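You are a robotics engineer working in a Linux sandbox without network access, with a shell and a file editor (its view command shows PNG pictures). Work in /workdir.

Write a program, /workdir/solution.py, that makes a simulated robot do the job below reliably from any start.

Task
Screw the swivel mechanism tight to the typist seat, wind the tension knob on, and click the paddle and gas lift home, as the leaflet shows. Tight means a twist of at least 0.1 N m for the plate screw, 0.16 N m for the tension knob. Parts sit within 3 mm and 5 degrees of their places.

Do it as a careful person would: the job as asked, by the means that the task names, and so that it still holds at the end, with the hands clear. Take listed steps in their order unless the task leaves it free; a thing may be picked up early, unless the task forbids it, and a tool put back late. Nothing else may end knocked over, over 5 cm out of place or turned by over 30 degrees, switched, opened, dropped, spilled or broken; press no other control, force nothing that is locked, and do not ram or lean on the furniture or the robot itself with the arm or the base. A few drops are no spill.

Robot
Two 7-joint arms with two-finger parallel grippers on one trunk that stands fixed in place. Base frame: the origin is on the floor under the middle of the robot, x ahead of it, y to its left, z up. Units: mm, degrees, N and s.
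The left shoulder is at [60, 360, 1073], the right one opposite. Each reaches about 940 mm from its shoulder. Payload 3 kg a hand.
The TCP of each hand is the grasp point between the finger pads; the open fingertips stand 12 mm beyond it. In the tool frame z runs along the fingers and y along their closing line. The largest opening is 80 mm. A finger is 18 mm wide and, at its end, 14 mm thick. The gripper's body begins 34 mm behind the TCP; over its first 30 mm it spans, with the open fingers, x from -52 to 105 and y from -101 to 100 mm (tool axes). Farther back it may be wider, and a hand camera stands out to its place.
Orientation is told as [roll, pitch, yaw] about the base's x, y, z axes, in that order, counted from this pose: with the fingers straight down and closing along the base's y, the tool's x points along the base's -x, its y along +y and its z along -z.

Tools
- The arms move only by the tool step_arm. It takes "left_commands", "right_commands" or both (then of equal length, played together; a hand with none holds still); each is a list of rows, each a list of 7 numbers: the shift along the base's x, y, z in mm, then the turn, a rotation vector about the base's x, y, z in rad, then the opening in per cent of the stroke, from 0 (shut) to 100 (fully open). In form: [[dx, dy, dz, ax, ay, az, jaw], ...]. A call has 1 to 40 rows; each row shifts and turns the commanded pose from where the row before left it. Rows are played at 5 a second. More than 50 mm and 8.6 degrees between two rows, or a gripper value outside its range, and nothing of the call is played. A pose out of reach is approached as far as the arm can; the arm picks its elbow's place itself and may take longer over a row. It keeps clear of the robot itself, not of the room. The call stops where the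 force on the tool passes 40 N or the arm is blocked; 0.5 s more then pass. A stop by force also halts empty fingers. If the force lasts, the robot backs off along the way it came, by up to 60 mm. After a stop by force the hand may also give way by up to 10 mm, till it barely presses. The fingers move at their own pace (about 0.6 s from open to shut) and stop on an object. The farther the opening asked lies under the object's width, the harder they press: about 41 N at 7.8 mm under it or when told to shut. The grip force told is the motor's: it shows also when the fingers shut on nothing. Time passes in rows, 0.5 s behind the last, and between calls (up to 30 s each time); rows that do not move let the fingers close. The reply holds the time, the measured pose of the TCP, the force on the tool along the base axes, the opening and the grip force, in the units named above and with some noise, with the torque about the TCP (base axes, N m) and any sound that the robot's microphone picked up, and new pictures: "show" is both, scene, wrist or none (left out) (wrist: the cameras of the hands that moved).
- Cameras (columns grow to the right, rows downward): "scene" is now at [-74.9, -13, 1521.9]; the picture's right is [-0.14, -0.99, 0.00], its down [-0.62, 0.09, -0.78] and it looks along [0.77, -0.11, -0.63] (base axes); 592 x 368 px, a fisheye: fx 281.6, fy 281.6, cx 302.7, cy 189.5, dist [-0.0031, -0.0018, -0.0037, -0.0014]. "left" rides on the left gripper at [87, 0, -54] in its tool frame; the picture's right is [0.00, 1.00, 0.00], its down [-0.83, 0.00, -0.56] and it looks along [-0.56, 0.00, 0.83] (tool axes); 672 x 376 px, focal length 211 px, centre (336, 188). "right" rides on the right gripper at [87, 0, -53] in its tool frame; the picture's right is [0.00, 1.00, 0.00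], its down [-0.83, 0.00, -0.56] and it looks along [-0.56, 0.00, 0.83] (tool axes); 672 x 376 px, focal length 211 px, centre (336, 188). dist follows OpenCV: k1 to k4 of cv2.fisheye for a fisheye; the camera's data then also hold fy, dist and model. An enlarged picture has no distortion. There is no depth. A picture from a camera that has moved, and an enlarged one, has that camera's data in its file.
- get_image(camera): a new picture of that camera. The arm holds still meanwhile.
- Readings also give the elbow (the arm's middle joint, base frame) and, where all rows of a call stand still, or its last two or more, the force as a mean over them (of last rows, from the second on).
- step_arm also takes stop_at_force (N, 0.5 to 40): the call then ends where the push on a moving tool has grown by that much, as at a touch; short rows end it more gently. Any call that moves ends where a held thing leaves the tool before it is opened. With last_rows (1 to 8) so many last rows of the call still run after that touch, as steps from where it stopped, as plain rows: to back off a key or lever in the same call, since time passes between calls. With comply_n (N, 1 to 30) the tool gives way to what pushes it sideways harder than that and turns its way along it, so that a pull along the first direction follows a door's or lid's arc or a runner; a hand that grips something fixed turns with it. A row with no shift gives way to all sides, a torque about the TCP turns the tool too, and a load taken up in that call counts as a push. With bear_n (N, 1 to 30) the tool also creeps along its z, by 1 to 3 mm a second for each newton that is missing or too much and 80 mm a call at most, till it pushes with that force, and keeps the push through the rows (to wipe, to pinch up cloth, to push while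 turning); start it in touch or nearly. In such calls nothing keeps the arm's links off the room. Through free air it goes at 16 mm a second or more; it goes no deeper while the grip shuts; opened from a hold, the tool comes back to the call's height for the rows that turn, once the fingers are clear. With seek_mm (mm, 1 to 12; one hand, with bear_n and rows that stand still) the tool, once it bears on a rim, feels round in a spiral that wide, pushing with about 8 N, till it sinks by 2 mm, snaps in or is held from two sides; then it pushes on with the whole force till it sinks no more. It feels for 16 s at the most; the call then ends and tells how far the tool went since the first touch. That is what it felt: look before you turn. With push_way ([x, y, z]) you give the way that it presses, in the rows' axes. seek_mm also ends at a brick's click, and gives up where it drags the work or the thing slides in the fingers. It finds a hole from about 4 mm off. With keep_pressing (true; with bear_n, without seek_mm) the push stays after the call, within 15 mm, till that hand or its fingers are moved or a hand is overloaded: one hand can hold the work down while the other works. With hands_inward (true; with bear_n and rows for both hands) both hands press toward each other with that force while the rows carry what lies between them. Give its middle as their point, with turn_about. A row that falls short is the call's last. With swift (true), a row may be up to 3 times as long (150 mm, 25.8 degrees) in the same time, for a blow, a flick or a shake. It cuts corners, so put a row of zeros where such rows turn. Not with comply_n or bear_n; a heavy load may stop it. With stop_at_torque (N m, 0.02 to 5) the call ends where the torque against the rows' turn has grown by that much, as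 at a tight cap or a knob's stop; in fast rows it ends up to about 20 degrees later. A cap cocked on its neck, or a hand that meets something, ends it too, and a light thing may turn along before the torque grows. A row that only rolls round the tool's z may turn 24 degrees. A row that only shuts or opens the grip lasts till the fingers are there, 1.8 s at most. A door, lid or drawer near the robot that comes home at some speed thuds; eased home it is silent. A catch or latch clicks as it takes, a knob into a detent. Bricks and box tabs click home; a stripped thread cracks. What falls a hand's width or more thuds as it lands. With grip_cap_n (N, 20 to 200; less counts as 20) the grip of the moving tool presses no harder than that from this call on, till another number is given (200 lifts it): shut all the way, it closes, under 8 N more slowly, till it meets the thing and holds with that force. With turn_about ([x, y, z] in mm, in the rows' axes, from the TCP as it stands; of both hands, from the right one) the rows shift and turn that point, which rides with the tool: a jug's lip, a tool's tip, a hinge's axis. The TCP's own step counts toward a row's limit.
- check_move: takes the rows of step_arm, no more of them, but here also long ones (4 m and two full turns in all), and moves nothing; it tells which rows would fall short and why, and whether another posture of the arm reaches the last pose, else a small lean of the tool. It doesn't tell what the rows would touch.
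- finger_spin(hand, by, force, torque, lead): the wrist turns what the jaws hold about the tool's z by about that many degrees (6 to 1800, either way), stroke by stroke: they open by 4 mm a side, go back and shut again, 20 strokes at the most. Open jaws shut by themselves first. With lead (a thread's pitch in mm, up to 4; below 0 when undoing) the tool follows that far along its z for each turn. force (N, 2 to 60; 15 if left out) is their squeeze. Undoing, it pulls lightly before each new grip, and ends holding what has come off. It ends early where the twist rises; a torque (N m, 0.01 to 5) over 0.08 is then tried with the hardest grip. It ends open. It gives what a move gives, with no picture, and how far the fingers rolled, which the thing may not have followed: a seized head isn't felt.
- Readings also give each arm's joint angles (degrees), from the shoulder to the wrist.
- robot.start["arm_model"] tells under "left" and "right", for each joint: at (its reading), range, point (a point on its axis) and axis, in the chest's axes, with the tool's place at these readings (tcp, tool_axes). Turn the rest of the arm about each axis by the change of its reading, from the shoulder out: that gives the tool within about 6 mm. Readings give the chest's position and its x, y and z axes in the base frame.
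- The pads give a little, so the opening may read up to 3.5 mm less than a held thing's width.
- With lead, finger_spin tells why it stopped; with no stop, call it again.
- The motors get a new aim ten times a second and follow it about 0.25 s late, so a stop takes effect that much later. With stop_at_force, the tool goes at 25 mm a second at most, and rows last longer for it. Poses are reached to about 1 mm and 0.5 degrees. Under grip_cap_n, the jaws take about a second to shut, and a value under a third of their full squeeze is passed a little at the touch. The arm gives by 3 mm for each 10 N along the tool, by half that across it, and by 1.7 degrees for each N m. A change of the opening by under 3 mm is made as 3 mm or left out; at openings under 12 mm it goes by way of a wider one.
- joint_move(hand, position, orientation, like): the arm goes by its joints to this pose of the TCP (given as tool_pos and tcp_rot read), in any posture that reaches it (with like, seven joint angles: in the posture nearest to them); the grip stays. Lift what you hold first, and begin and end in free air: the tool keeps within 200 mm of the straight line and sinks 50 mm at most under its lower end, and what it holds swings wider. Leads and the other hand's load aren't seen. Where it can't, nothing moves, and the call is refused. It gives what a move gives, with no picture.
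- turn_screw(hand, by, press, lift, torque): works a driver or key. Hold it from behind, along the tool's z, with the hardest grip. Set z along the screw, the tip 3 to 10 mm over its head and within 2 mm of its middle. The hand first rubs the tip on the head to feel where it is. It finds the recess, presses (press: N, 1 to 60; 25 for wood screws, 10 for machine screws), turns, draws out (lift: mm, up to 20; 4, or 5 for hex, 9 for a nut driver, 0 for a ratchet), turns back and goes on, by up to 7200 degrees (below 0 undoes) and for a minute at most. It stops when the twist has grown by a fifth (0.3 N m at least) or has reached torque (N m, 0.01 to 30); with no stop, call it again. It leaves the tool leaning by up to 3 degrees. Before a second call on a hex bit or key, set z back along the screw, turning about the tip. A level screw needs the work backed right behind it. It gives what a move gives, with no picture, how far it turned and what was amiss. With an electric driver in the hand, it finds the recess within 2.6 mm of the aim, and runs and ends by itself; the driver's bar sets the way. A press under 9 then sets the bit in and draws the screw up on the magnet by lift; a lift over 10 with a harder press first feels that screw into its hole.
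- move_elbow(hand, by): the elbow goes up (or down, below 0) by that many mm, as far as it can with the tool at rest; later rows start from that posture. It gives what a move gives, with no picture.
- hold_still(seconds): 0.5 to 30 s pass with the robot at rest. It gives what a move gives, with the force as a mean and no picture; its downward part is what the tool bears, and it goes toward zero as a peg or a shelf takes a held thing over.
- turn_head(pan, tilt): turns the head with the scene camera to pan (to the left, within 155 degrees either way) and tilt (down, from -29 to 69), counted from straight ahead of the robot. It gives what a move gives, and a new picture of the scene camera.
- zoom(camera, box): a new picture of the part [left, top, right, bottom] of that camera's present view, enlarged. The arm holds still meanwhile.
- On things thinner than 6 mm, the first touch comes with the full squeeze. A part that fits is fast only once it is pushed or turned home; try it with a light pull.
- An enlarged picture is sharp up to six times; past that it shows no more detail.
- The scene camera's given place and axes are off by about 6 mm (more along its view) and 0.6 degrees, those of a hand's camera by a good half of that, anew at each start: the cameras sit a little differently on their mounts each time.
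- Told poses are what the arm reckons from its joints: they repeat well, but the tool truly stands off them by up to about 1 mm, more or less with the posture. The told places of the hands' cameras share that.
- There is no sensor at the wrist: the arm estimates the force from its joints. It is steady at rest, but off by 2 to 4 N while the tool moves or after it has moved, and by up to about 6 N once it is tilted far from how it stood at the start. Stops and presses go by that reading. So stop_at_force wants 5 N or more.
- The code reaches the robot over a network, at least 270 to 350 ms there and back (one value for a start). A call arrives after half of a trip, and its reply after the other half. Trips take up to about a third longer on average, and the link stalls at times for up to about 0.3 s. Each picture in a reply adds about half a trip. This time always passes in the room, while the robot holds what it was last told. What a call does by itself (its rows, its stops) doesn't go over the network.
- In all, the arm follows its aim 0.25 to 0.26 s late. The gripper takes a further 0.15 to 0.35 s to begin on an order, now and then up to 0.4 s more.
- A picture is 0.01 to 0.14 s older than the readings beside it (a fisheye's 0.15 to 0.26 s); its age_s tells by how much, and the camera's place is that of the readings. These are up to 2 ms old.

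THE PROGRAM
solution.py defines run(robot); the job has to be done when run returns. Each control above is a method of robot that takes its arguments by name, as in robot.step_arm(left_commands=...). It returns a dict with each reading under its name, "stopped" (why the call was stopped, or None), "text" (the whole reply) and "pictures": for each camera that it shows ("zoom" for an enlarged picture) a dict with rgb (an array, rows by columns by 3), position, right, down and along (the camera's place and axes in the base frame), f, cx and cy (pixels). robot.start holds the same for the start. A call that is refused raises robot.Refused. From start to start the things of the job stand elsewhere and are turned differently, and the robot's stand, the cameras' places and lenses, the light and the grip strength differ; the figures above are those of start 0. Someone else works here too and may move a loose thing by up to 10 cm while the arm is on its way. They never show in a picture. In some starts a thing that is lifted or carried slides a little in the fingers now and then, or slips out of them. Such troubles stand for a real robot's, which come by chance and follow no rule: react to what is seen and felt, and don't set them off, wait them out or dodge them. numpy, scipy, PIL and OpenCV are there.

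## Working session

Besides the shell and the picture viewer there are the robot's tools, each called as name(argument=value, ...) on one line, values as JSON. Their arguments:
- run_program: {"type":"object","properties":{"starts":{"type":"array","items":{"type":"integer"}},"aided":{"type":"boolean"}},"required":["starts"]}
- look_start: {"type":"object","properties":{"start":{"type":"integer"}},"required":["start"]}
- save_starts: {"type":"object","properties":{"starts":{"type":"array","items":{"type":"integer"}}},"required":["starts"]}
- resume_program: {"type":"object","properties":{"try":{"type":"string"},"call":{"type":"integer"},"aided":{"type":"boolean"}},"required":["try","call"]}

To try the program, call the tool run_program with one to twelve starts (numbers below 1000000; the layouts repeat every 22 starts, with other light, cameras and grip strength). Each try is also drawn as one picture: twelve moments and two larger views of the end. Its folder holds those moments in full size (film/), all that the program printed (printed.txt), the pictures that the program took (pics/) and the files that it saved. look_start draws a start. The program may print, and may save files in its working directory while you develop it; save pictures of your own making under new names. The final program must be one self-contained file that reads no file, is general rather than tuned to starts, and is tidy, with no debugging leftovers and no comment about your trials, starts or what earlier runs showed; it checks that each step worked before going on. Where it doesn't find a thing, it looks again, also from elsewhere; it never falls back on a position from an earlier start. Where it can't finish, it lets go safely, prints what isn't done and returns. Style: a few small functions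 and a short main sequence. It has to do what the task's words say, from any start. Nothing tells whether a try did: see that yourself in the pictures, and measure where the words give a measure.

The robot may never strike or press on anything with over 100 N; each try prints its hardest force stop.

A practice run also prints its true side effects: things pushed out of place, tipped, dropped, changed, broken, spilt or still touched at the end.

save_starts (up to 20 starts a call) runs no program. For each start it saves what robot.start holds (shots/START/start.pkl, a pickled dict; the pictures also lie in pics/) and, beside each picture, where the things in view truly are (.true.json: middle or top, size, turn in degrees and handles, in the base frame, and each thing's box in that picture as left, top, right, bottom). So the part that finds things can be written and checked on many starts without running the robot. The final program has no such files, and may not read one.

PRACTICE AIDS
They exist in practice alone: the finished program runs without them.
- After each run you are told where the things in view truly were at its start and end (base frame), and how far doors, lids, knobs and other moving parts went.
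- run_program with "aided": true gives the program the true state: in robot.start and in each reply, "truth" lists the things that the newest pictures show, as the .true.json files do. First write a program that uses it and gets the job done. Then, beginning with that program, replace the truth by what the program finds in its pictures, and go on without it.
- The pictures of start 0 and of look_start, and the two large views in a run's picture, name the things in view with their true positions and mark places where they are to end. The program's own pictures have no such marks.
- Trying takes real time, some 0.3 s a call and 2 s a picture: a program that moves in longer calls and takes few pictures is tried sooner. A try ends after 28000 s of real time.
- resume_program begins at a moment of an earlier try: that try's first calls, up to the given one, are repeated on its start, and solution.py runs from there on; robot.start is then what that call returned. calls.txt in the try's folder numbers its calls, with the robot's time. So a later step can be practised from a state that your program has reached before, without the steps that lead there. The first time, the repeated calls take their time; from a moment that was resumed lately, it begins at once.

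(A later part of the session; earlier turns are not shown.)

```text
   feel mate # 632 True [ 0.3 -0.3  9.5] [-1.7  3.8  2.1]
  mate paddle # 632 [  0.3  -0.3 -15.5]
   bear fit_paddle 10 [633.3 -87.1 839.4] [-4.7  6.8 11. ]
   feel touch_top # 639 True [-0.6  0.2 15.2] [1.2 1.  1.6]
  top paddle right 0.2 [([629.0, -118.0, 833.0], -98.0, 0)]
   bear press_home 15 [632.7 -86.7 854.4] [-1.1  0.6 14. ]
   bear press_home 22 [632.7 -86.7 854.3] [-4.1 -1.  21.9]
   #643 step_arm > heard: snap
   bear press_home 30 [632.5 -87.1 853.3] [-9.2 -3.1 29.1]
CHECKPOINT fit_paddle call 646 clock 1730.3
 inspect 648 mechanism True [651.6  35.8 794.8] y-97.8 [([649.0, 13.0, 825.0], -98.0, 0)]
seat right [652.2  35.4 794.8] y-98.0 [([652.0, 36.0, 767.0], -98.0, 0)]
 inspect 650 gas lift True [ 634.3 -439.7  753. ] y55.2 [([647.0, -422.0, 765.0], -125.0, 91)]
 take right gas lift [ 640.5 -429.5  764.3] y55.3 lean [-3.  2.] cost 0.0 w 48.6 # 657
   feel mate # 664 False [0.1 0.1 0.2] [ 2.7  1.7 -3.5]
  mate gas lift # 664 [  0.1   0.1 -13.8]
   bear sink_lift 10 [678.4  32.7 935. ] [1.  1.8 5.2]
 sunk [678.7  32.5 936.3] [([678.0, 33.0, 924.0], 150.0, 0)]
   feel touch_top # 672 True [-0.7 -1.6 27.1] [1.3 1.1 1.7]
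  top gas lift left 12.1 [([678.0, 32.0, 924.0], 150.0, 0)]
   bear press_home 15 [ 678.2   30.9 1033.8] [ 0.4  0.5 15.2]
   bear press_home 22 [ 678.1   30.4 1033.7] [ 0.4  2.3 20.8]
   #676 step_arm > heard: snap
   bear press_home 30 [ 678.3   30.5 1032.7] [-3.   3.1 30.3]
CHECKPOINT fit_lift call 679 clock 1821.0
The seat is assembled.

start 25: the program ran to its end; ended at 2813 s after 1106 calls; force stops 0; side effects: none; picture: runs/048_start25/film.png
truly, at the start (base frame, mm): typist seat middle [768.0, -82.0, 767.0], turned -94.0 degrees; swivel mechanism middle [678.0, 225.0, 770.0], turned -172.0 degrees; plate screw middle [539.0, -375.0, 744.0], turned -49.0 degrees; plate screw middle [628.0, -510.0, 744.0], turned 36.0 degrees; plate screw middle [567.0, -521.0, 744.0], turned -149.0 degrees; tension knob middle [847.0, 159.0, 754.0], turned -132.0 degrees; lever paddle middle [895.0, 248.0, 750.0], turned -10.0 degrees; short gas lift middle [718.0, -408.0, 837.0], turned -176.0 degrees; stool castor middle [597.0, 537.0, 782.0], turned -90.0 degrees; spindle bush middle [591.0, 455.0, 757.0], turned -90.0 degrees; stool castor middle [669.0, 537.0, 782.0], turned -90.0 degrees; castor sleeve middle [620.0, 625.0, 756.0], turned -90.0 degrees; castor sleeve middle [668.0, 625.0, 756.0], turned -90.0 degrees; electric cross screwdriver middle [805.0, -362.0, 899.0], turned -90.0 degrees; stool castor middle [741.0, 537.0, 782.0], turned -90.0 degrees; fibre washer middle [701.0, 440.0, 757.0], turned -90.0 degrees
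truly, at the end (base frame, mm): typist seat middle [654.0, -85.0, 767.0], turned -97.0 degrees; swivel mechanism middle [652.0, -109.0, 825.0], turned -97.0 degrees; tension knob middle [591.0, -3.0, 813.0], turned -71.0 degrees; lever paddle middle [895.0, 248.0, 750.0], turned -10.0 degrees; short gas lift middle [718.0, -408.0, 837.0], turned -176.0 degrees; stool castor middle [597.0, 537.0, 782.0], turned -90.0 degrees
truly, parts that move: way bar (green end pushed in: it drives in; red: o slides from -5 (shut) to 5 (open) mm: 5 at the start, 5 to 5 on the way, 5 at the end; electric cross screwdriver shaft turns from 0 (shut) to 360 (open) degrees: -0 at the start, -18805.8 to -0 on the way, -18805.8 at the end
 -1.7]
   #494 finger_spin > fingers rolled: 380.0 | strokes: 3 | stopped: the grip shut on nothing
   #495 finger_spin > fingers rolled: 0.0 | strokes: 0 | stopped: the jaws are shut, and hold nothing
   #496 finger_spin > fingers rolled: 0.0 | strokes: 0 | stopped: the jaws are shut, and hold nothing
   #497 finger_spin > fingers rolled: 0.0 | strokes: 0 | stopped: the jaws are shut, and hold nothing
   #498 finger_spin > fingers rolled: 0.0 | strokes: 0 | stopped: the jaws are shut, and hold nothing
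   #499 finger_spin > fingers rolled: 0.0 | strokes: 0 | stopped: the jaws are shut, and hold nothing
   #500 finger_spin > fingers rolled: 0.0 | strokes: 0 | stopped: the jaws are shut, and hold nothing
TROUBLE # 500 wind_knob
wind_knob: the knob did not catch its thread
 RECOVERED # 503
 inspect 506 mechanism True [654.2 -86.  794.9] y-96.7 [([652.0, -109.0, 825.0], -97.0, 0)]
seat right [654.1 -85.4 794.9] y-96.5 [([654.0, -85.0, 767.0], -97.0, 0)]
 inspect 510 knob False [612.4 -79.6 794.7] [([591.0, -3.0, 813.0], -71.0, 12)]
   #544 joint_move > 
TROUBLE # 674 find < fetch < bring_over < wind_knob
wind_knob: the knob was not found
 RECOVERED # 676
 inspect 679 mechanism True [655.  -86.2 794.9] y-96.9 [([652.0, -109.0, 825.0], -97.0, 0)]
seat right [654.9 -85.5 794.9] y-96.6 [([654.0, -85.0, 767.0], -97.0, 0)]
 inspect 683 knob False [613.2 -79.6 794.7] [([591.0, -3.0, 813.0], -71.0, 12)]
   #791 joint_move > 
   #817 joint_move > 
TROUBLE # 849 find < fetch < bring_over < wind_knob
wind_knob: the knob was not found
 RECOVERED # 851
 inspect 854 mechanism True [654.5 -86.3 794.9] y-96.7 [([652.0, -109.0, 825.0], -97.0, 0)]
seat right [654.4 -85.6 794.9] y-96.5 [([654.0, -85.0, 767.0], -97.0, 0)]
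 inspect 858 knob False [612.7 -79.8 794.7] [([591.0, -3.0, 813.0], -71.0, 12)]
   #921 joint_move > 
TROUBLE # 927 follow < cross < travel < look < search < <genexpr> < find < fetch < bring_over < wind_knob
wind_knob: the right hand did not get where it should: out of reach
 RECOVERED # 929
 inspect 931 mechanism True [654.5 -86.  794.9] y-96.9 [([652.0, -109.0, 825.0], -97.0, 0)]
seat right [654.3 -85.3 794.9] y-96.7 [([654.0, -85.0, 767.0], -97.0, 0)]
 inspect 936 knob False [612.6 -79.4 794.7] [([591.0, -3.0, 813.0], -71.0, 12)]
   #990 joint_move > 
   #1071 joint_move > 
TROUBLE # 1103 find < fetch < bring_over < wind_knob
wind_knob: the knob was not found
 RECOVERED # 1105
Not done: wind the tension knob on; click the paddle home; click the gas lift home

start 26: the program ran to its end; ended at 1830 s after 692 calls; force stops 2, the hardest at 40 N; side effects: none; picture: runs/048_start26/film.png
truly, at the start (base frame, mm): typist seat middle [718.0, 71.0, 767.0], turned -89.0 degrees; swivel mechanism middle [677.0, 403.0, 770.0], turned 45.0 degrees; plate screw middle [718.0, -317.0, 744.0], turned -177.0 degrees; plate screw middle [553.0, -229.0, 744.0], turned 162.0 degrees; plate screw middle [726.0, -282.0, 744.0], turned -96.0 degrees; plate screw middle [739.0, -189.0, 744.0], turned 79.0 degrees; tension knob middle [845.0, 316.0, 754.0], turned -85.0 degrees; lever paddle middle [903.0, 393.0, 750.0], turned -159.0 degrees; short gas lift middle [605.0, -359.0, 765.0], turned 121.0 degrees; electric cross screwdriver middle [805.0, -212.0, 899.0], turned -90.0 degrees; cross screwdriver middle [805.0, -297.0, 841.0], turned -90.0 degrees; way bar (green end pushed in: it drives in; red: o middle [800.0, -212.0, 848.0], slid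 to 5.0 (shut -5.0, open 5.0); electric cross screwdriver shaft middle [806.0, -212.0, 795.0], turned to -0.0 degrees (shut 0.0, open 360.0)
truly, at the end (base frame, mm): typist seat middle [660.0, 72.0, 767.0], turned -90.0 degrees; swivel mechanism middle [659.0, 47.0, 825.0], turned -90.0 degrees; plate screw middle [718.0, 3.0, 793.0], turned 3.0 degrees; plate screw middle [717.0, 143.0, 793.0], turned -39.0 degrees; plate screw middle [602.0, 128.0, 793.0], turned 12.0 degrees; plate screw middle [602.0, 16.0, 793.0], turned 6.0 degrees; tension knob middle [617.0, 71.0, 855.0], turned -21.0 degrees; lever paddle middle [658.0, -84.0, 831.0], turned -90.0 degrees; short gas lift middle [686.0, 71.0, 923.0], turned 159.0 degrees
truly, parts that move: way bar (green end pushed in: it drives in; red: o slides from -5 (shut) to 5 (open) mm: 5 at the start, 5 to 5 on the way, 5 at the end; electric cross screwdriver shaft turns from 0 (shut) to 360 (open) degrees: -0 at the start, -8150.8 to -0 on the way, -8150.8 at the end
.1] [-9.8 -4.1 30.1]
   #629 step_arm > heard: snap | stopped in row 18 (right hand): the force on the tool passed its limit at 40 N (the readings are from after the stop); the commanded pose is now the measured one
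   feel press_home # 629 True [ 1.1 -0.1  5.1] [-2.3 -0.4  4.8]
CHECKPOINT fit_paddle call 631 clock 1660.7
 inspect 633 mechanism True [659.2  71.6 795.6] y-89.4 [([659.0, 47.0, 825.0], -90.0, 0)]
seat right [659.1  72.9 795.6] y-89.4 [([660.0, 72.0, 767.0], -90.0, 0)]
 inspect 635 gas lift True [ 588.7 -366.1  764.8] y26.2 [([605.0, -359.0, 765.0], 121.0, 91)]
   #642 step_arm > stopped in row 6 (right hand): the held thing left the tool; the commanded pose is now the measured one
TROUBLE # 642 follow < move < take < pick < fetch < sink_lift < fit_lift
fit_lift: the right hand did not get where it should: stopped in row 6 (right hand): the held thing left the tool; the commanded pose is now the measured one
 RECOVERED # 645
 inspect 647 mechanism True [659.   71.9 795.6] y-89.5 [([659.0, 47.0, 825.0], -90.0, 0)]
seat right [658.9  73.3 795.6] y-89.5 [([660.0, 72.0, 767.0], -90.0, 0)]
 inspect 649 gas lift True [ 589.9 -365.3  765. ] y26.1 [([606.0, -358.0, 765.0], 122.0, 91)]
   #656 step_arm > heard: thud | stopped in row 6 (right hand): the held thing left the tool; the commanded pose is now the measured one
TROUBLE # 656 follow < move < take < pick < fetch < sink_lift < fit_lift
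fit_lift: the right hand did not get where it should: stopped in row 6 (right hand): the held thing left the tool; the commanded pose is now the measured one
 RECOVERED # 659
 inspect 661 mechanism True [658.9  71.5 795.6] y-89.4 [([659.0, 47.0, 825.0], -90.0, 0)]
seat right [658.7  72.9 795.6] y-89.3 [([660.0, 72.0, 767.0], -90.0, 0)]
 inspect 663 gas lift True [ 591.5 -365.8  765.1] y25.8 [([608.0, -358.0, 765.0], 122.0, 91)]
 take right gas lift [ 591.2 -366.3  765.1] y25.8 lean [ 0. -0.] cost 6.4 w 47.7 # 670
   feel mate # 676 False [ 1.4 -0.5 -1.2] [-0.5  3.4 -5.1]
  mate gas lift # 676 [  1.4  -0.5 -15.2]
   bear sink_lift 10 [687.4  71.8 956. ] [-0.3  2.7  3.4]
 sunk [687.   71.6 944.1] [([686.0, 71.0, 924.0], 159.0, 0)]
   feel touch_top # 684 True [ 0.5  0.5 19.3] [ 1.5 -0.6 -2. ]
  top gas lift left 4.3 [([686.0, 71.0, 924.0], 159.0, 0)]
   bear press_home 15 [ 688.3   71.8 1033.8] [ 0.9  0.1 14.8]
   #687 step_arm > heard: snap
   bear press_home 22 [ 688.1   71.9 1032.7] [-2.8  1.  21.7]
CHECKPOINT fit_lift call 691 clock 1824.2
The seat is assembled.

start 27: the program ran to its end; ended at 1700 s after 621 calls; force stops 0; side effects: none; picture: runs/048_start27/film.png
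truly, at the start (base frame, mm): typist seat middle [731.0, 10.0, 767.0], turned -90.0 degrees; swivel mechanism middle [675.0, 309.0, 770.0], turned 88.0 degrees; plate screw middle [533.0, -99.0, 744.0], turned -14.0 degrees; plate screw middle [550.0, -60.0, 744.0], turned 91.0 degrees; plate screw middle [649.0, -421.0, 744.0], turned -150.0 degrees; plate screw middle [726.0, -279.0, 744.0], turned 167.0 degrees; tension knob middle [801.0, 301.0, 754.0], turned -42.0 degrees; lever paddle middle [884.0, 331.0, 750.0], turned -180.0 degrees; short gas lift middle [548.0, -404.0, 765.0], turned 89.0 degrees; electric cross screwdriver middle [805.0, -262.0, 899.0], turned -90.0 degrees; cross screwdriver middle [805.0, -347.0, 841.0], turned -90.0 degrees; way bar (green end pushed in: it drives in; red: o middle [800.0, -262.0, 848.0], slid to 5.0 (shut -5.0, open 5.0); electric cross screwdriver shaft middle [806.0, -262.0, 795.0], turned to -0.0 degrees (shut 0.0, open 360.0)
truly, at the end (base frame, mm): typist seat middle [650.0, 15.0, 767.0], turned -92.0 degrees; swivel mechanism middle [649.0, -9.0, 825.0], turned -92.0 degrees; plate screw middle [590.0, -39.0, 793.0], turned 114.0 degrees; plate screw middle [594.0, 73.0, 793.0], turned 15.0 degrees; plate screw middle [710.0, 83.0, 793.0], turned 18.0 degrees; plate screw middle [705.0, -57.0, 793.0], turned -123.0 degrees; tension knob middle [608.0, 17.0, 856.0], turned -148.0 degrees; lever paddle middle [642.0, -140.0, 831.0], turned -91.0 degrees; short gas lift middle [677.0, 14.0, 923.0], turned 158.0 degrees
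truly, parts that move: way bar (green end pushed in: it drives in; red: o slides from -5 (shut) to 5 (open) mm: 5 at the start, 5 to 5 on the way, 5 at the end; electric cross screwdriver shaft turns from 0 (shut) to 360 (open) degrees: -0 at the start, -7972.9 to -0 on the way, -7972.9 at the end
ot get where it should: stopped in row 4 (left hand): the held thing left the tool; the commanded pose is now the measured one
 RECOVERED # 539
 inspect 541 mechanism True [648.5  16.1 795. ] y-91.9 [([649.0, -9.0, 825.0], -92.0, 0)]
seat left [648.4  16.2 795. ] y-91.8 [([650.0, 14.0, 767.0], -92.0, 0)]
 inspect 543 paddle True [873.2 293.8 740. ] y49.9 [([851.0, 313.0, 750.0], 140.0, 0)]
 take left paddle [873.8 293.8 740. ] y50.2 lean [-10. -11.] cost 7.2 w 17.7 # 550
 carried True left paddle # 557
 inspect 559 paddle True [852.6 294.8 740. ] y95.4 [([823.0, 291.0, 750.0], -175.0, 0)]
 take left paddle [852.7 294.4 740. ] y95.6 lean [  1. -15.] cost 11.0 w 17.3 # 566
   shape tab 568 [ 0.  -0.3  0. ] [0.87, 0.39]
   feel mate # 574 True [-0.2  0.3 24.4] [-0.1  0.6  1.9]
   #575 step_arm > the left tool went since the first touch: [1.2, -1.8, -14.4] | stopped in row 8 (left hand): it sank and bears again, or is held from two sides; the commanded pose is now the measured one
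   bear mate 8 [ 643.4 -110.6  839.9] [-1.5  0.4  1.5]
  mate paddle # 576 [  0.8  -2.2 -14.8]
   bear fit_paddle 10 [ 643.4 -111.1  839.8] [-4.4  2.8 10.1]
   feel touch_top # 583 True [ 0.6  0.4 13.9] [-0.2 -0.1  2.6]
  top paddle right -1.1 [([643.0, -140.0, 833.0], -91.0, 0)]
   bear press_home 15 [ 643.9 -110.9  854.3] [-4.7 -2.  15. ]
   bear press_home 22 [ 643.9 -110.8  854.2] [-7.2 -2.3 23.5]
   #587 step_arm > heard: snap
   bear press_home 30 [ 643.6 -111.   853.5] [-9.2 -5.2 28.3]
CHECKPOINT fit_paddle call 590 clock 1605.4
 inspect 592 mechanism True [650.4  16.  794.6] y-91.8 [([649.0, -9.0, 825.0], -92.0, 0)]
seat right [650.3  16.1 794.6] y-91.7 [([650.0, 14.0, 767.0], -92.0, 0)]
 inspect 594 gas lift True [ 528.2 -400.4  763.1] y-8.7 [([547.0, -404.0, 764.0], 87.0, 91)]
 take right gas lift [ 528.2 -400.4  763.5] y-8.7 lean [0. 1.] cost 0.0 w 47.9 # 601
   feel mate # 605 False [ 0.2 -1.1 -1.6] [-0.8 -1.5 -6.2]
  mate gas lift # 605 [  0.2  -1.1 -15.6]
   bear sink_lift 10 [677.   14.7 948.4] [-4.5 -0.5  2.7]
 sunk [677.   14.6 948.4] [([676.0, 14.0, 924.0], 158.0, 0)]
   feel touch_top # 613 True [ 0.5 -1.  14.9] [-0.7  0.8  1.5]
  top gas lift left -0.1 [([677.0, 14.0, 924.0], 158.0, 0)]
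   bear press_home 15 [ 677.5   13.6 1033.7] [-1.1  0.1 15.4]
   bear press_home 22 [ 678.5   13.4 1033.6] [-1.4  0.2 21.6]
   #617 step_arm > heard: snap
   bear press_home 30 [ 677.4   14.1 1032.8] [-8.6  4.6 31. ]
CHECKPOINT fit_lift call 620 clock 1693.8
The seat is assembled.

start 28: the program ran to its end; ended at 1787 s after 815 calls; force stops 0; side effects: none; picture: runs/048_start28/film.png
truly, at the start (base frame, mm): typist seat middle [764.0, 83.0, 767.0], turned -92.0 degrees; swivel mechanism middle [618.0, 398.0, 770.0], turned -85.0 degrees; plate screw middle [554.0, -315.0, 744.0], turned -130.0 degrees; plate screw middle [536.0, -192.0, 744.0], turned -97.0 degrees; plate screw middle [565.0, -100.0, 744.0], turned -56.0 degrees; plate screw middle [554.0, 26.0, 744.0], turned -68.0 degrees; tension knob middle [875.0, 314.0, 754.0], turned -144.0 degrees; lever paddle middle [901.0, 463.0, 750.0], turned 154.0 degrees; short gas lift middle [672.0, -252.0, 765.0], turned -84.0 degrees; electric cross screwdriver middle [805.0, -163.0, 899.0], turned -90.0 degrees; cross screwdriver middle [805.0, -248.0, 841.0], turned -90.0 degrees; way bar (green end pushed in: it drives in; red: o middle [800.0, -163.0, 848.0], slid to 5.0 (shut -5.0, open 5.0); electric cross screwdriver shaft middle [806.0, -163.0, 795.0], turned to -0.0 degrees (shut 0.0, open 360.0)
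truly, at the end (base frame, mm): typist seat middle [764.0, 83.0, 767.0], turned -92.0 degrees; swivel mechanism middle [638.0, 423.0, 770.0], turned 6.0 degrees; plate screw middle [639.0, 88.0, 799.0], turned -57.0 degrees; plate screw middle [572.0, -113.0, 744.0], turned -126.0 degrees; plate screw middle [554.0, 26.0, 744.0], turned -68.0 degrees; tension knob middle [789.0, 348.0, 754.0], turned 72.0 degrees; lever paddle middle [901.0, 463.0, 750.0], turned 154.0 degrees; short gas lift middle [615.0, -235.0, 841.0], turned 107.0 degrees
truly, parts that move: way bar (green end pushed in: it drives in; red: o slides from -5 (shut) to 5 (open) mm: 5 at the start, 5 to 5 on the way, 5 at the end; electric cross screwdriver shaft turns from 0 (shut) to 360 (open) degrees: -0 at the start, -0 to -0 on the way, -0 at the end
ue left knob # 649
 inspect 651 knob True [794.5 351.9 740.1] y-36.7 [([795.0, 354.0, 754.0], 35.0, 0)]
 take left knob [794.8 352.3 740.1] y-50.2 lean [ 0. -0.] cost 0.6 w 39.5 # 658
 carried True left knob # 668
TROUBLE # 668 slide_seat < make_room < lay_ready < lay_screws
lay_screws: the seat could not be moved
 RECOVERED # 670
seat right [765.   83.8 795. ] y-92.2 [([764.0, 83.0, 767.0], -92.0, 0)]
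 inspect 675 screw True [ 567.8 -109.1  745.2] y147.0 [([572.0, -113.0, 744.0], -126.0, 78)]
 carried False right screw # 675
 carried False left screw # 675
 carried False right screw # 675
 carried False left screw # 675
 inspect 678 knob True [793.4 350.6 740.1] y-12.5 [([794.0, 352.0, 754.0], 94.0, 0)]
 take left knob [793.8 350.8 740.1] y-8.6 lean [0. 0.] cost 1.7 w 39.3 # 685
 carried True left knob # 695
 inspect 697 knob True [792.6 351.3 740.1] y38.3 [([793.0, 353.0, 754.0], 93.0, 0)]
 take left knob [793.2 351.7 740.1] y50.7 lean [0. 0.] cost 2.5 w 39.7 # 704
 carried True left knob # 710
 inspect 712 knob True [792.2 349.6 740.1] y-38.7 [([792.0, 351.0, 754.0], 81.0, 0)]
 take left knob [792.4 350.1 740.1] y-19.7 lean [-0. -0.] cost 1.5 w 39.7 # 719
 carried True left knob # 725
 inspect 727 knob True [791.  348.9 740.1] y13.2 [([791.0, 351.0, 754.0], 61.0, 0)]
 take left knob [791.2 349.3 740.1] y7.2 lean [-0.  0.] cost 0.2 w 39.7 # 734
 carried True left knob # 740
 inspect 742 knob True [789.9 348.6 740.1] y12.7 [([790.0, 350.0, 754.0], 67.0, 0)]
 take left knob [789.9 348.8 740.1] y9.5 lean [ 0. -0.] cost 0.8 w 39.7 # 749
 carried True left knob # 760
 inspect 762 knob True [789.3 348.1 740.1] y11.8 [([789.0, 350.0, 754.0], 70.0, 0)]
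 take left knob [789.  348.2 740.1] y11.4 lean [-0. -0.] cost 0.5 w 39.7 # 769
 carried True left knob # 775
 inspect 777 knob True [789.7 348.1 740.1] y12.3 [([790.0, 349.0, 754.0], 71.0, 0)]
 take left knob [789.6 347.8 740.1] y15.9 lean [-0. -0.] cost 0.1 w 39.7 # 784
 carried True left knob # 797
 inspect 799 knob True [788.8 347.4 740.1] y13.4 [([789.0, 349.0, 754.0], 71.0, 0)]
 take left knob [788.5 347.5 740.1] y12.4 lean [0. 0.] cost 0.3 w 39.7 # 806
 carried True left knob # 812
TROUBLE # 812 slide_seat < make_room < lay_ready < lay_screws
lay_screws: the seat could not be moved
 RECOVERED # 814
Not done: lay the screws ready; draw the seat near; set the mechanism on the seat; stand the screws in their holes; drive the screws tight; wind the tension knob on; click the paddle home; click the gas lift home

start 29: the program ran to its end; ended at 1689 s after 654 calls; force stops 3, the hardest at 40 N; side effects: none; picture: runs/048_start29/film.png
truly, at the start (base frame, mm): typist seat middle [738.0, -137.0, 767.0], turned -92.0 degrees; swivel mechanism middle [622.0, 274.0, 770.0], turned 84.0 degrees; plate screw middle [543.0, -346.0, 744.0], turned 92.0 degrees; plate screw middle [679.0, -480.0, 744.0], turned -116.0 degrees; plate screw middle [549.0, -156.0, 744.0], turned -72.0 degrees; plate screw middle [673.0, -408.0, 744.0], turned 175.0 degrees; tension knob middle [588.0, 113.0, 754.0], turned 175.0 degrees; lever paddle middle [852.0, 166.0, 750.0], turned -170.0 degrees; short gas lift middle [541.0, -485.0, 765.0], turned 79.0 degrees; electric cross screwdriver middle [805.0, -363.0, 899.0], turned -90.0 degrees; cross screwdriver middle [805.0, -448.0, 841.0], turned -90.0 degrees; way bar (green end pushed in: it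 drives in; red: o middle [800.0, -363.0, 848.0], slid to 5.0 (shut -5.0, open 5.0); electric cross screwdriver shaft middle [806.0, -363.0, 795.0], turned to -0.0 degrees (shut 0.0, open 360.0)
truly, at the end (base frame, mm): typist seat middle [649.0, -135.0, 767.0], turned -94.0 degrees; swivel mechanism middle [647.0, -159.0, 825.0], turned -94.0 degrees; plate screw middle [586.0, -186.0, 793.0], turned 68.0 degrees; plate screw middle [712.0, -69.0, 793.0], turned 166.0 degrees; plate screw middle [701.0, -208.0, 793.0], turned 110.0 degrees; plate screw middle [595.0, -74.0, 793.0], turned 153.0 degrees; tension knob middle [607.0, -133.0, 855.0], turned 23.0 degrees; lever paddle middle [637.0, -291.0, 831.0], turned -93.0 degrees; short gas lift middle [676.0, -137.0, 923.0], turned 147.0 degrees; stool castor middle [597.0, 537.0, 782.0], turned -90.0 degrees
truly, parts that move: way bar (green end pushed in: it drives in; red: o slides from -5 (shut) to 5 (open) mm: 5 at the start, 5 to 5 on the way, 5 at the end; electric cross screwdriver shaft turns from 0 (shut) to 360 (open) degrees: -0 at the start, -8099.7 to -0 on the way, -8099.7 at the end
-290.0, 833.0], -93.0, 0)]
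   bear press_home 15 [ 639.5 -259.1  854.9] [-2.6  0.1 14.4]
   #572 step_arm > heard: snap
   bear press_home 22 [ 639.3 -259.1  853.7] [-4.4  0.1 20.4]
CHECKPOINT fit_paddle call 575 clock 1490.5
 inspect 577 mechanism True [ 648.5 -134.9  795.2] y-93.6 [([647.0, -159.0, 825.0], -94.0, 0)]
seat right [ 648.4 -135.   795.2] y-93.1 [([649.0, -135.0, 767.0], -94.0, 0)]
 inspect 579 gas lift True [ 544.9 -464.9  761.1] y-101.1 [([541.0, -485.0, 765.0], 79.0, 91)]
 take right gas lift [ 544.  -469.6  764.8] y-100.9 lean [ 4. -1.] cost 12.0 w 49.5 # 587
   feel mate # 598 False [0.3 1.5 0. ] [-0.9  1.2 -2.8]
  mate gas lift # 598 [  0.3   1.5 -14. ]
   bear sink_lift 10 [ 675.  -134.1  919.1] [-4.   5.   1.9]
 sunk [ 675.3 -134.7  945.5] [([699.0, -165.0, 872.0], -62.0, 131)]
   feel touch_top # 606 False [-0.5  0.2 -1.1] [0.4 1.7 1.4]
TROUBLE # 606 touch_top < press_home < fit_lift
fit_lift: the gas lift was not felt in its place
 RECOVERED # 608
 inspect 610 mechanism True [ 648.5 -136.   795.2] y-93.6 [([647.0, -159.0, 825.0], -94.0, 0)]
seat right [ 648.4 -136.2  795.2] y-93.1 [([649.0, -135.0, 767.0], -94.0, 0)]
 inspect 612 gas lift True [ 678.2 -155.3  854.9] y-31.6 [([699.0, -165.0, 872.0], -62.0, 131)]
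 inspect 617 gas lift True [ 710.5 -176.3  856.8] y121.6 [([699.0, -165.0, 872.0], -62.0, 131)]
TROUBLE # 617 take < pick < fetch < sink_lift < fit_lift
fit_lift: the gas lift is no longer where it was
 RECOVERED # 619
 inspect 621 mechanism True [ 648.4 -135.8  795.2] y-93.6 [([647.0, -159.0, 825.0], -94.0, 0)]
seat right [ 648.3 -136.   795.2] y-93.1 [([649.0, -135.0, 767.0], -94.0, 0)]
 inspect 623 gas lift True [ 708.6 -174.3  863.2] y134.7 [([699.0, -165.0, 872.0], -62.0, 131)]
 inspect 628 gas lift True [ 707.2 -173.2  867.1] y134.5 [([699.0, -165.0, 872.0], -62.0, 131)]
 take right gas lift [ 707.2 -173.2  867.1] y134.5 lean [21. 20.] cost 7.7 w 48.4 # 634
   feel mate # 640 False [ 0.7  0.2 -1.1] [ 0.3  1.1 -4.2]
  mate gas lift # 640 [  0.7   0.2 -15.1]
   bear sink_lift 10 [ 675.9 -136.8  943. ] [-0.6  4.2  3.1]
 sunk [ 675.5 -136.9  943. ] [([675.0, -137.0, 924.0], 147.0, 0)]
   feel touch_top # 647 True [ 0.5  0.3 20.5] [-0.7  0.6  0.7]
  top gas lift right 5.5 [([676.0, -137.0, 924.0], 147.0, 0)]
   bear press_home 15 [ 676.6 -136.1 1033.8] [-1.   0.3 16. ]
   #650 step_arm > heard: snap
   bear press_home 22 [ 675.9 -136.4 1032.9] [-3.  -1.9 21.6]
CHECKPOINT fit_lift call 653 clock 1683.8
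The seat is assembled.

start 30: the program ran to its end; ended at 759 s after 317 calls; force stops 0; side effects: none; picture: runs/048_start30/film.png
truly, at the start (base frame, mm): typist seat middle [740.0, 69.0, 767.0], turned -84.0 degrees; swivel mechanism middle [629.0, 405.0, 770.0], turned 145.0 degrees; plate screw middle [555.0, -230.0, 744.0], turned -107.0 degrees; plate screw middle [743.0, -212.0, 744.0], turned 159.0 degrees; plate screw middle [533.0, -78.0, 744.0], turned -153.0 degrees; plate screw middle [726.0, -284.0, 744.0], turned 38.0 degrees; tension knob middle [878.0, 347.0, 754.0], turned 40.0 degrees; lever paddle middle [897.0, 431.0, 750.0], turned -10.0 degrees; short gas lift middle [583.0, -361.0, 765.0], turned -140.0 degrees; electric cross screwdriver middle [805.0, -213.0, 899.0], turned -90.0 degrees; cross screwdriver middle [805.0, -298.0, 841.0], turned -90.0 degrees; way bar (green end pushed in: it drives in; red: o middle [800.0, -213.0, 848.0], slid to 5.0 (shut -5.0, open 5.0); electric cross screwdriver shaft middle [806.0, -213.0, 795.0], turned to -0.0 degrees (shut 0.0, open 360.0)
truly, at the end (base frame, mm): typist seat middle [657.0, 69.0, 767.0], turned -84.0 degrees; swivel mechanism middle [632.0, 359.0, 785.0], turned 46.0 degrees; plate screw middle [529.0, 58.0, 799.0], turned -50.0 degrees; plate screw middle [534.0, 15.0, 799.0], turned 64.0 degrees; plate screw middle [540.0, -26.0, 799.0], turned -46.0 degrees; plate screw middle [518.0, 139.0, 799.0], turned 60.0 degrees; tension knob middle [878.0, 347.0, 754.0], turned 40.0 degrees; lever paddle middle [897.0, 431.0, 750.0], turned -10.0 degrees; short gas lift middle [583.0, -361.0, 765.0], turned -140.0 degrees
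truly, parts that move: way bar (green end pushed in: it drives in; red: o slides from -5 (shut) to 5 (open) mm: 5 at the start, 5 to 5 on the way, 5 at the end; electric cross screwdriver shaft turns from 0 (shut) to 360 (open) degrees: -0 at the start, -0 to -0 on the way, -0 at the end
ft # 239 False [ 0.  -0.6] [0. 0.]
   shape circle 241 None [0.38, 0.37]
  peer 2 left # 241 False None None
   shape circle 243 None [0.45, 0.4]
  peer 3 left # 243 False None None
TROUBLE # 243 misfit < align < place_mechanism
place_mechanism: a hole of the mechanism was not seen
 RECOVERED # 245
 inspect 247 mechanism True [659.   78.5 795.2] y-99.9 [([655.0, 56.0, 825.0], -100.0, 0)]
 inspect 249 mechanism True [659.2  78.7 795.2] y-100.0 [([655.0, 56.0, 825.0], -100.0, 0)]
 take left mechanism [658.9  77.7 795.2] y-99.9 lean [-0.  0.] cost -14.3 w 38.0 # 256
 carried True left mechanism # 260
seat left [657.2  68.3 795.2] y-84.3 [([657.0, 69.0, 767.0], -84.0, 0)]
 inspect 267 mechanism True [621.9 337.7 740.2] y47.4 [([632.0, 359.0, 785.0], 46.0, 13)]
TROUBLE # 267 take < pick < place_mechanism
place_mechanism: the mechanism is no longer where it was
 RECOVERED # 269
 inspect 271 mechanism True [621.8 337.3 740.2] y46.4 [([632.0, 359.0, 785.0], 46.0, 13)]
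seat left [657.4  67.8 795.2] y-84.3 [([657.0, 69.0, 767.0], -84.0, 0)]
TROUBLE # 277 close_on < take < pick < place_mechanism
place_mechanism: the fingers met something beside the mechanism
 RECOVERED # 279
 inspect 281 mechanism True [624.8 335.9 740.2] y48.4 [([632.0, 359.0, 786.0], 46.0, 13)]
seat left [657.1  68.1 795.2] y-84.3 [([657.0, 69.0, 767.0], -84.0, 0)]
 inspect 288 mechanism True [624.  337.1 740.2] y48.2 [([632.0, 359.0, 786.0], 46.0, 13)]
TROUBLE # 290 close_on < take < pick < place_mechanism
place_mechanism: the fingers met something beside the mechanism
 RECOVERED # 292
 inspect 294 mechanism True [620.  334.4 740.2] y44.7 [([632.0, 359.0, 786.0], 46.0, 13)]
seat left [657.1  67.9 795.2] y-84.3 [([657.0, 69.0, 767.0], -84.0, 0)]
 inspect 301 mechanism True [624.6 337.2 740.2] y48.6 [([632.0, 359.0, 786.0], 46.0, 13)]
TROUBLE # 301 take < pick < place_mechanism
place_mechanism: the mechanism is no longer where it was
 RECOVERED # 303
 inspect 305 mechanism True [623.8 337.1 740.2] y48.4 [([632.0, 359.0, 786.0], 46.0, 13)]
seat left [657.1  67.8 795.2] y-84.3 [([657.0, 69.0, 767.0], -84.0, 0)]
 inspect 312 mechanism True [623.9 336.9 740.2] y48.2 [([632.0, 359.0, 786.0], 46.0, 13)]
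TROUBLE # 314 close_on < take < pick < place_mechanism
place_mechanism: the fingers met something beside the mechanism
 RECOVERED # 316
Not done: set the mechanism on the seat; stand the screws in their holes; drive the screws tight; wind the tension knob on; click the paddle home; click the gas lift home

start 31: the program ran to its end; ended at 1640 s after 612 calls; force stops 0; side effects: none; picture: runs/048_start31/film.png
truly, at the start (base frame, mm): typist seat middle [752.0, 130.0, 767.0], turned 87.0 degrees; swivel mechanism middle [672.0, 451.0, 770.0], turned -2.0 degrees; plate screw middle [565.0, -295.0, 744.0], turned 76.0 degrees; plate screw middle [648.0, -80.0, 744.0], turned 93.0 degrees; plate screw middle [557.0, -166.0, 744.0], turned 176.0 degrees; plate screw middle [547.0, -245.0, 744.0], turned 158.0 degrees; tension knob middle [900.0, 351.0, 754.0], turned -94.0 degrees; lever paddle middle [904.0, 460.0, 750.0], turned 81.0 degrees; short gas lift middle [687.0, -305.0, 765.0], turned -116.0 degrees; cross screwdriver middle [805.0, -247.0, 841.0], turned -90.0 degrees; electric cross screwdriver middle [805.0, -162.0, 899.0], turned -90.0 degrees; way bar (green end pushed in: it drives in; red: o middle [800.0, -162.0, 848.0], slid to 5.0 (shut -5.0, open 5.0); electric cross screwdriver shaft middle [806.0, -162.0, 795.0], turned to -0.0 degrees (shut 0.0, open 360.0)
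truly, at the end (base frame, mm): typist seat middle [650.0, 83.0, 767.0], turned 87.0 degrees; swivel mechanism middle [651.0, 106.0, 825.0], turned 87.0 degrees; plate screw middle [711.0, 135.0, 793.0], turned -12.0 degrees; plate screw middle [596.0, 156.0, 793.0], turned 37.0 degrees; plate screw middle [588.0, 16.0, 793.0], turned -22.0 degrees; tension knob middle [692.0, 80.0, 855.0], turned 78.0 degrees; lever paddle middle [661.0, 238.0, 831.0], turned 87.0 degrees; short gas lift middle [623.0, 84.0, 923.0], turned 157.0 degrees
truly, parts that move: way bar (green end pushed in: it drives in; red: o slides from -5 (shut) to 5 (open) mm: 5 at the start, 5 to 5 on the way, 5 at the end; electric cross screwdriver shaft turns from 0 (shut) to 360 (open) degrees: -0 at the start, -21136.6 to -0 on the way, -21136.6 at the end
rcle 515 [-1.5 -0.8  0. ] [0.71, 0.27]
   feel mate # 517 True [ 0.7  0.1 11.9] [ 0.9  2.  -0.6]
  mate knob # 517 [ 0.7  0.1 -3.1]
   #518 finger_spin > fingers rolled: 1110.0 | strokes: 7
   #519 finger_spin > fingers rolled: 900.0 | strokes: 6
   #520 finger_spin > fingers rolled: 312.0 | strokes: 4 | stopped: the twist at the wrist rose to the torque asked for
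   feel touch_top # 524 True [-0.7  0.3 15.5] [ 0.3  2.  -0.3]
  top knob left 0.5 [([692.0, 80.0, 855.0], 78.0, 0)]
CHECKPOINT wind_knob call 527 clock 1421.7
 inspect 529 mechanism True [650.   82.4 795.2] y86.5 [([651.0, 106.0, 825.0], 87.0, 0)]
seat left [650.2  82.4 795.2] y87.0 [([650.0, 83.0, 767.0], 87.0, 0)]
 inspect 531 paddle True [898.7 429.  740.2] y-9.0 [([904.0, 460.0, 750.0], 81.0, 0)]
 take left paddle [899.2 428.9 740.2] y-9.1 lean [ -4. -25.] cost 21.3 w 21.0 # 538
 carried True left paddle # 546
 inspect 548 paddle True [879.4 429.  740.2] y36.7 [([861.0, 454.0, 750.0], 126.0, 0)]
 take left paddle [878.9 428.3 740.2] y36.0 lean [-20. -15.] cost 10.3 w 17.7 # 555
   shape tab 557 None []
   shape tab 559 [-0.4  0.4  0. ] [0.83, 0.73]
   feel mate # 567 True [ 0.6 -1.  10. ] [ 0.6 -2.1  0.8]
  mate paddle # 567 [  0.6  -1.  -15. ]
   bear fit_paddle 10 [659.6 205.7 840.2] [ 1.4 -2.6  9.3]
   feel touch_top # 573 True [-0.  -0.1 14.3] [0.9 0.5 0. ]
  top paddle left -0.7 [([661.0, 238.0, 833.0], 87.0, 0)]
   bear press_home 15 [659.5 206.2 854.9] [-2.3  2.  14.7]
   bear press_home 22 [659.5 206.1 854.8] [-4.9  2.8 21. ]
   #577 step_arm > heard: snap
   bear press_home 30 [659.1 206.1 854.1] [-9.1  3.6 30.8]
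CHECKPOINT fit_paddle call 580 clock 1544.1
 inspect 583 mechanism True [649.9  82.6 794.9] y86.4 [([651.0, 106.0, 825.0], 87.0, 0)]
seat right [650.1  82.6 794.9] y87.0 [([650.0, 83.0, 767.0], 87.0, 0)]
 inspect 585 gas lift True [ 678.4 -321.2  763.7] y64.0 [([687.0, -305.0, 765.0], -116.0, 91)]
 take right gas lift [ 679.7 -318.6  764.8] y63.8 lean [-2.  1.] cost 0.0 w 48.6 # 592
   feel mate # 598 False [ 0.6 -0.2 -0.6] [-3.9  1.2 -9.8]
  mate gas lift # 598 [  0.6  -0.2 -14.6]
   bear sink_lift 10 [623.7  83.9 940.9] [-5.  -0.7  3.3]
 sunk [623.5  83.9 941. ] [([623.0, 84.0, 924.0], 157.0, 0)]
   feel touch_top # 606 True [-0.1  0.1 22.8] [-0.1  0.9 -0.5]
  top gas lift left 7.8 [([623.0, 84.0, 924.0], 157.0, 0)]
   #608 step_arm > heard: snap
   bear press_home 15 [ 623.9   83.7 1033.1] [-0.2  1.1 15.3]
CHECKPOINT fit_lift call 611 clock 1634.8
The seat is assembled.

start 32: the program ran to its end; ended at 1169 s after 511 calls; force stops 0; side effects: none; picture: runs/048_start32/film.png
truly, at the start (base frame, mm): typist seat middle [712.0, 142.0, 767.0], turned -92.0 degrees; swivel mechanism middle [717.0, 454.0, 770.0], turned -96.0 degrees; plate screw middle [680.0, -199.0, 744.0], turned 59.0 degrees; plate screw middle [569.0, -81.0, 744.0], turned -149.0 degrees; plate screw middle [520.0, -197.0, 744.0], turned -174.0 degrees; plate screw middle [539.0, -155.0, 744.0], turned -58.0 degrees; tension knob middle [945.0, 364.0, 754.0], turned -154.0 degrees; lever paddle middle [921.0, 465.0, 750.0], turned -139.0 degrees; short gas lift middle [566.0, -311.0, 765.0], turned -49.0 degrees; electric cross screwdriver middle [805.0, -162.0, 899.0], turned -90.0 degrees; cross screwdriver middle [805.0, -247.0, 841.0], turned -90.0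 degrees; way bar (green end pushed in: it drives in; red: o middle [800.0, -162.0, 848.0], slid to 5.0 (shut -5.0, open 5.0)
truly, at the end (base frame, mm): typist seat middle [664.0, 89.0, 767.0], turned -91.0 degrees; swivel mechanism middle [663.0, 66.0, 825.0], turned -91.0 degrees; plate screw middle [605.0, 35.0, 793.0], turned -41.0 degrees; plate screw middle [607.0, 147.0, 793.0], turned 44.0 degrees; plate screw middle [723.0, 158.0, 793.0], turned -40.0 degrees; plate screw middle [720.0, 18.0, 793.0], turned -8.0 degrees; tension knob middle [945.0, 364.0, 754.0], turned -154.0 degrees; lever paddle middle [921.0, 465.0, 750.0], turned -139.0 degrees; short gas lift middle [566.0, -311.0, 765.0], turned -49.0 degrees
truly, parts that move: way bar (green end pushed in: it drives in; red: o slides from -5 (shut) to 5 (open) mm: 5 at the start, 5 to 5 on the way, 5 at the end; electric cross screwdriver shaft turns from 0 (shut) to 360 (open) degrees: -0 at the start, -7845.4 to -0 on the way, -7845.4 at the end
 False left knob # 472
TROUBLE # 472 fetch < bring_over < wind_knob
wind_knob: no hand finds a way to bring the knob to its place
 RECOVERED # 474
 inspect 476 mechanism True [662.6  89.5 794.8] y-91.2 [([663.0, 66.0, 825.0], -91.0, 0)]
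seat left [662.2  89.3 794.8] y-90.9 [([664.0, 89.0, 767.0], -91.0, 0)]
 inspect 478 knob True [944.2 364.5 739.8] y-12.6 [([945.0, 364.0, 754.0], -154.0, 0)]
 carried False left knob # 478
 inspect 480 knob True [944.1 364.5 739.8] y-12.5 [([945.0, 364.0, 754.0], -154.0, 0)]
 carried False left knob # 480
 inspect 482 knob True [944.3 364.5 739.8] y-15.0 [([945.0, 364.0, 754.0], -154.0, 0)]
 carried False left knob # 482
 inspect 484 knob True [944.2 363.9 739.8] y-12.4 [([945.0, 364.0, 754.0], -154.0, 0)]
 carried False left knob # 484
TROUBLE # 484 fetch < bring_over < wind_knob
wind_knob: no hand finds a way to bring the knob to its place
 RECOVERED # 486
 inspect 488 mechanism True [662.5  89.4 794.8] y-91.3 [([663.0, 66.0, 825.0], -91.0, 0)]
seat left [662.2  89.1 794.8] y-91.0 [([664.0, 89.0, 767.0], -91.0, 0)]
 inspect 490 knob True [944.  364.9 739.8] y-38.1 [([945.0, 364.0, 754.0], -154.0, 0)]
 carried False left knob # 490
 inspect 492 knob True [944.1 364.6 739.8] y14.6 [([945.0, 364.0, 754.0], -154.0, 0)]
 carried False left knob # 492
 inspect 494 knob True [944.1 364.6 739.8] y14.6 [([945.0, 364.0, 754.0], -154.0, 0)]
 carried False left knob # 494
 inspect 496 knob True [944.1 364.5 739.8] y-12.4 [([945.0, 364.0, 754.0], -154.0, 0)]
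 carried False left knob # 496
TROUBLE # 496 fetch < bring_over < wind_knob
wind_knob: no hand finds a way to bring the knob to its place
 RECOVERED # 498
 inspect 500 mechanism True [662.5  89.2 794.8] y-91.3 [([663.0, 66.0, 825.0], -91.0, 0)]
seat left [662.2  88.9 794.8] y-91.0 [([664.0, 89.0, 767.0], -91.0, 0)]
 inspect 502 knob True [944.4 364.3 739.8] y14.2 [([945.0, 364.0, 754.0], -154.0, 0)]
 carried False left knob # 502
 inspect 504 knob True [944.3 364.5 739.8] y-41.1 [([945.0, 364.0, 754.0], -154.0, 0)]
 carried False left knob # 504
 inspect 506 knob True [944.4 364.7 739.8] y-40.9 [([945.0, 364.0, 754.0], -154.0, 0)]
 carried False left knob # 506
 inspect 508 knob True [944.1 364.6 739.8] y15.2 [([945.0, 364.0, 754.0], -154.0, 0)]
 carried False left knob # 508
TROUBLE # 508 fetch < bring_over < wind_knob
wind_knob: no hand finds a way to bring the knob to its place
 RECOVERED # 510
Not done: wind the tension knob on; click the paddle home; click the gas lift home

start 33: the program ran to its end; ended at 1662 s after 604 calls; force stops 0; side effects: none; picture: runs/048_start33/film.png
truly, at the start (base frame, mm): typist seat middle [758.0, -1.0, 767.0], turned 179.0 degrees; swivel mechanism middle [645.0, 359.0, 770.0], turned -104.0 degrees; plate screw middle [524.0, -161.0, 744.0], turned -140.0 degrees; plate screw middle [571.0, -403.0, 744.0], turned -58.0 degrees; plate screw middle [683.0, -295.0, 744.0], turned -168.0 degrees; tension knob middle [853.0, 244.0, 754.0], turned 52.0 degrees; lever paddle middle [902.0, 380.0, 750.0], turned 149.0 degrees; short gas lift middle [689.0, -383.0, 765.0], turned -114.0 degrees; electric cross screwdriver middle [805.0, -262.0, 899.0], turned -90.0 degrees; cross screwdriver middle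 [805.0, -347.0, 841.0], turned -90.0 degrees; way bar (green end pushed in: it drives in; red: o middle [800.0, -262.0, 848.0], slid to 5.0 (shut -5.0, open 5.0); electric cross screwdriver shaft middle [806.0, -262.0, 795.0], turned to -0.0 degrees (shut 0.0, open 360.0)
truly, at the end (base frame, mm): typist seat middle [655.0, 24.0, 767.0], turned 176.0 degrees; swivel mechanism middle [631.0, 25.0, 825.0], turned 176.0 degrees; plate screw middle [715.0, 78.0, 793.0], turned -11.0 degrees; plate screw middle [581.0, -30.0, 793.0], turned 121.0 degrees; plate screw middle [721.0, -39.0, 793.0], turned 93.0 degrees; plate screw middle [603.0, 85.0, 793.0], turned 8.0 degrees; tension knob middle [658.0, 65.0, 855.0], turned 74.0 degrees; lever paddle middle [902.0, 380.0, 750.0], turned 149.0 degrees; short gas lift middle [689.0, -383.0, 765.0], turned -114.0 degrees
truly, parts that move: way bar (green end pushed in: it drives in; red: o slides from -5 (shut) to 5 (open) mm: 5 at the start, 5 to 5 on the way, 5 at the end; electric cross screwdriver shaft turns from 0 (shut) to 360 (open) degrees: -0 at the start, -7836.9 to -0 on the way, -7836.8 at the end
 565
TROUBLE # 565 fetch < bring_over < fit_paddle
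fit_paddle: no hand finds a way to bring the paddle to its place
 RECOVERED # 567
 inspect 569 mechanism True [654.3  23.4 794.2] y176.5 [([631.0, 25.0, 825.0], 176.0, 0)]
seat left [654.3  23.7 794.2] y176.5 [([655.0, 24.0, 767.0], 176.0, 0)]
 inspect 571 paddle True [927.7 364.4 739.2] y59.8 [([902.0, 380.0, 750.0], 149.0, 0)]
 carried False left paddle # 571
 inspect 573 paddle True [927.5 364.4 739.2] y59.6 [([902.0, 380.0, 750.0], 149.0, 0)]
 carried False left paddle # 573
 inspect 575 paddle True [927.6 364.2 739.2] y59.8 [([902.0, 380.0, 750.0], 149.0, 0)]
 carried False left paddle # 575
 inspect 577 paddle True [927.4 364.7 739.2] y59.7 [([902.0, 380.0, 750.0], 149.0, 0)]
 carried False left paddle # 577
TROUBLE # 577 fetch < bring_over < fit_paddle
fit_paddle: no hand finds a way to bring the paddle to its place
 RECOVERED # 579
 inspect 581 mechanism True [654.3  23.2 794.2] y176.5 [([631.0, 25.0, 825.0], 176.0, 0)]
seat left [654.4  23.5 794.2] y176.5 [([655.0, 24.0, 767.0], 176.0, 0)]
 inspect 583 paddle True [927.8 364.5 739.2] y59.7 [([902.0, 380.0, 750.0], 149.0, 0)]
 carried False left paddle # 583
 inspect 585 paddle True [927.7 364.4 739.2] y59.6 [([902.0, 380.0, 750.0], 149.0, 0)]
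 carried False left paddle # 585
 inspect 587 paddle True [927.7 364.6 739.2] y59.7 [([902.0, 380.0, 750.0], 149.0, 0)]
 carried False left paddle # 587
 inspect 589 paddle True [927.5 364.  739.2] y59.9 [([902.0, 380.0, 750.0], 149.0, 0)]
 carried False left paddle # 589
TROUBLE # 589 fetch < bring_over < fit_paddle
fit_paddle: no hand finds a way to bring the paddle to its place
 RECOVERED # 591
 inspect 593 mechanism True [654.3  23.4 794.2] y176.5 [([631.0, 25.0, 825.0], 176.0, 0)]
seat left [654.3  23.6 794.2] y176.5 [([655.0, 24.0, 767.0], 176.0, 0)]
 inspect 595 paddle True [927.6 364.6 739.2] y59.7 [([902.0, 380.0, 750.0], 149.0, 0)]
 carried False left paddle # 595
 inspect 597 paddle True [927.9 364.4 739.2] y59.7 [([902.0, 380.0, 750.0], 149.0, 0)]
 carried False left paddle # 597
 inspect 599 paddle True [927.6 364.4 739.2] y59.6 [([902.0, 380.0, 750.0], 149.0, 0)]
 carried False left paddle # 599
 inspect 601 paddle True [927.6 364.6 739.2] y59.9 [([902.0, 380.0, 750.0], 149.0, 0)]
 carried False left paddle # 601
TROUBLE # 601 fetch < bring_over < fit_paddle
fit_paddle: no hand finds a way to bring the paddle to its place
 RECOVERED # 603
Not done: click the paddle home; click the gas lift home
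```

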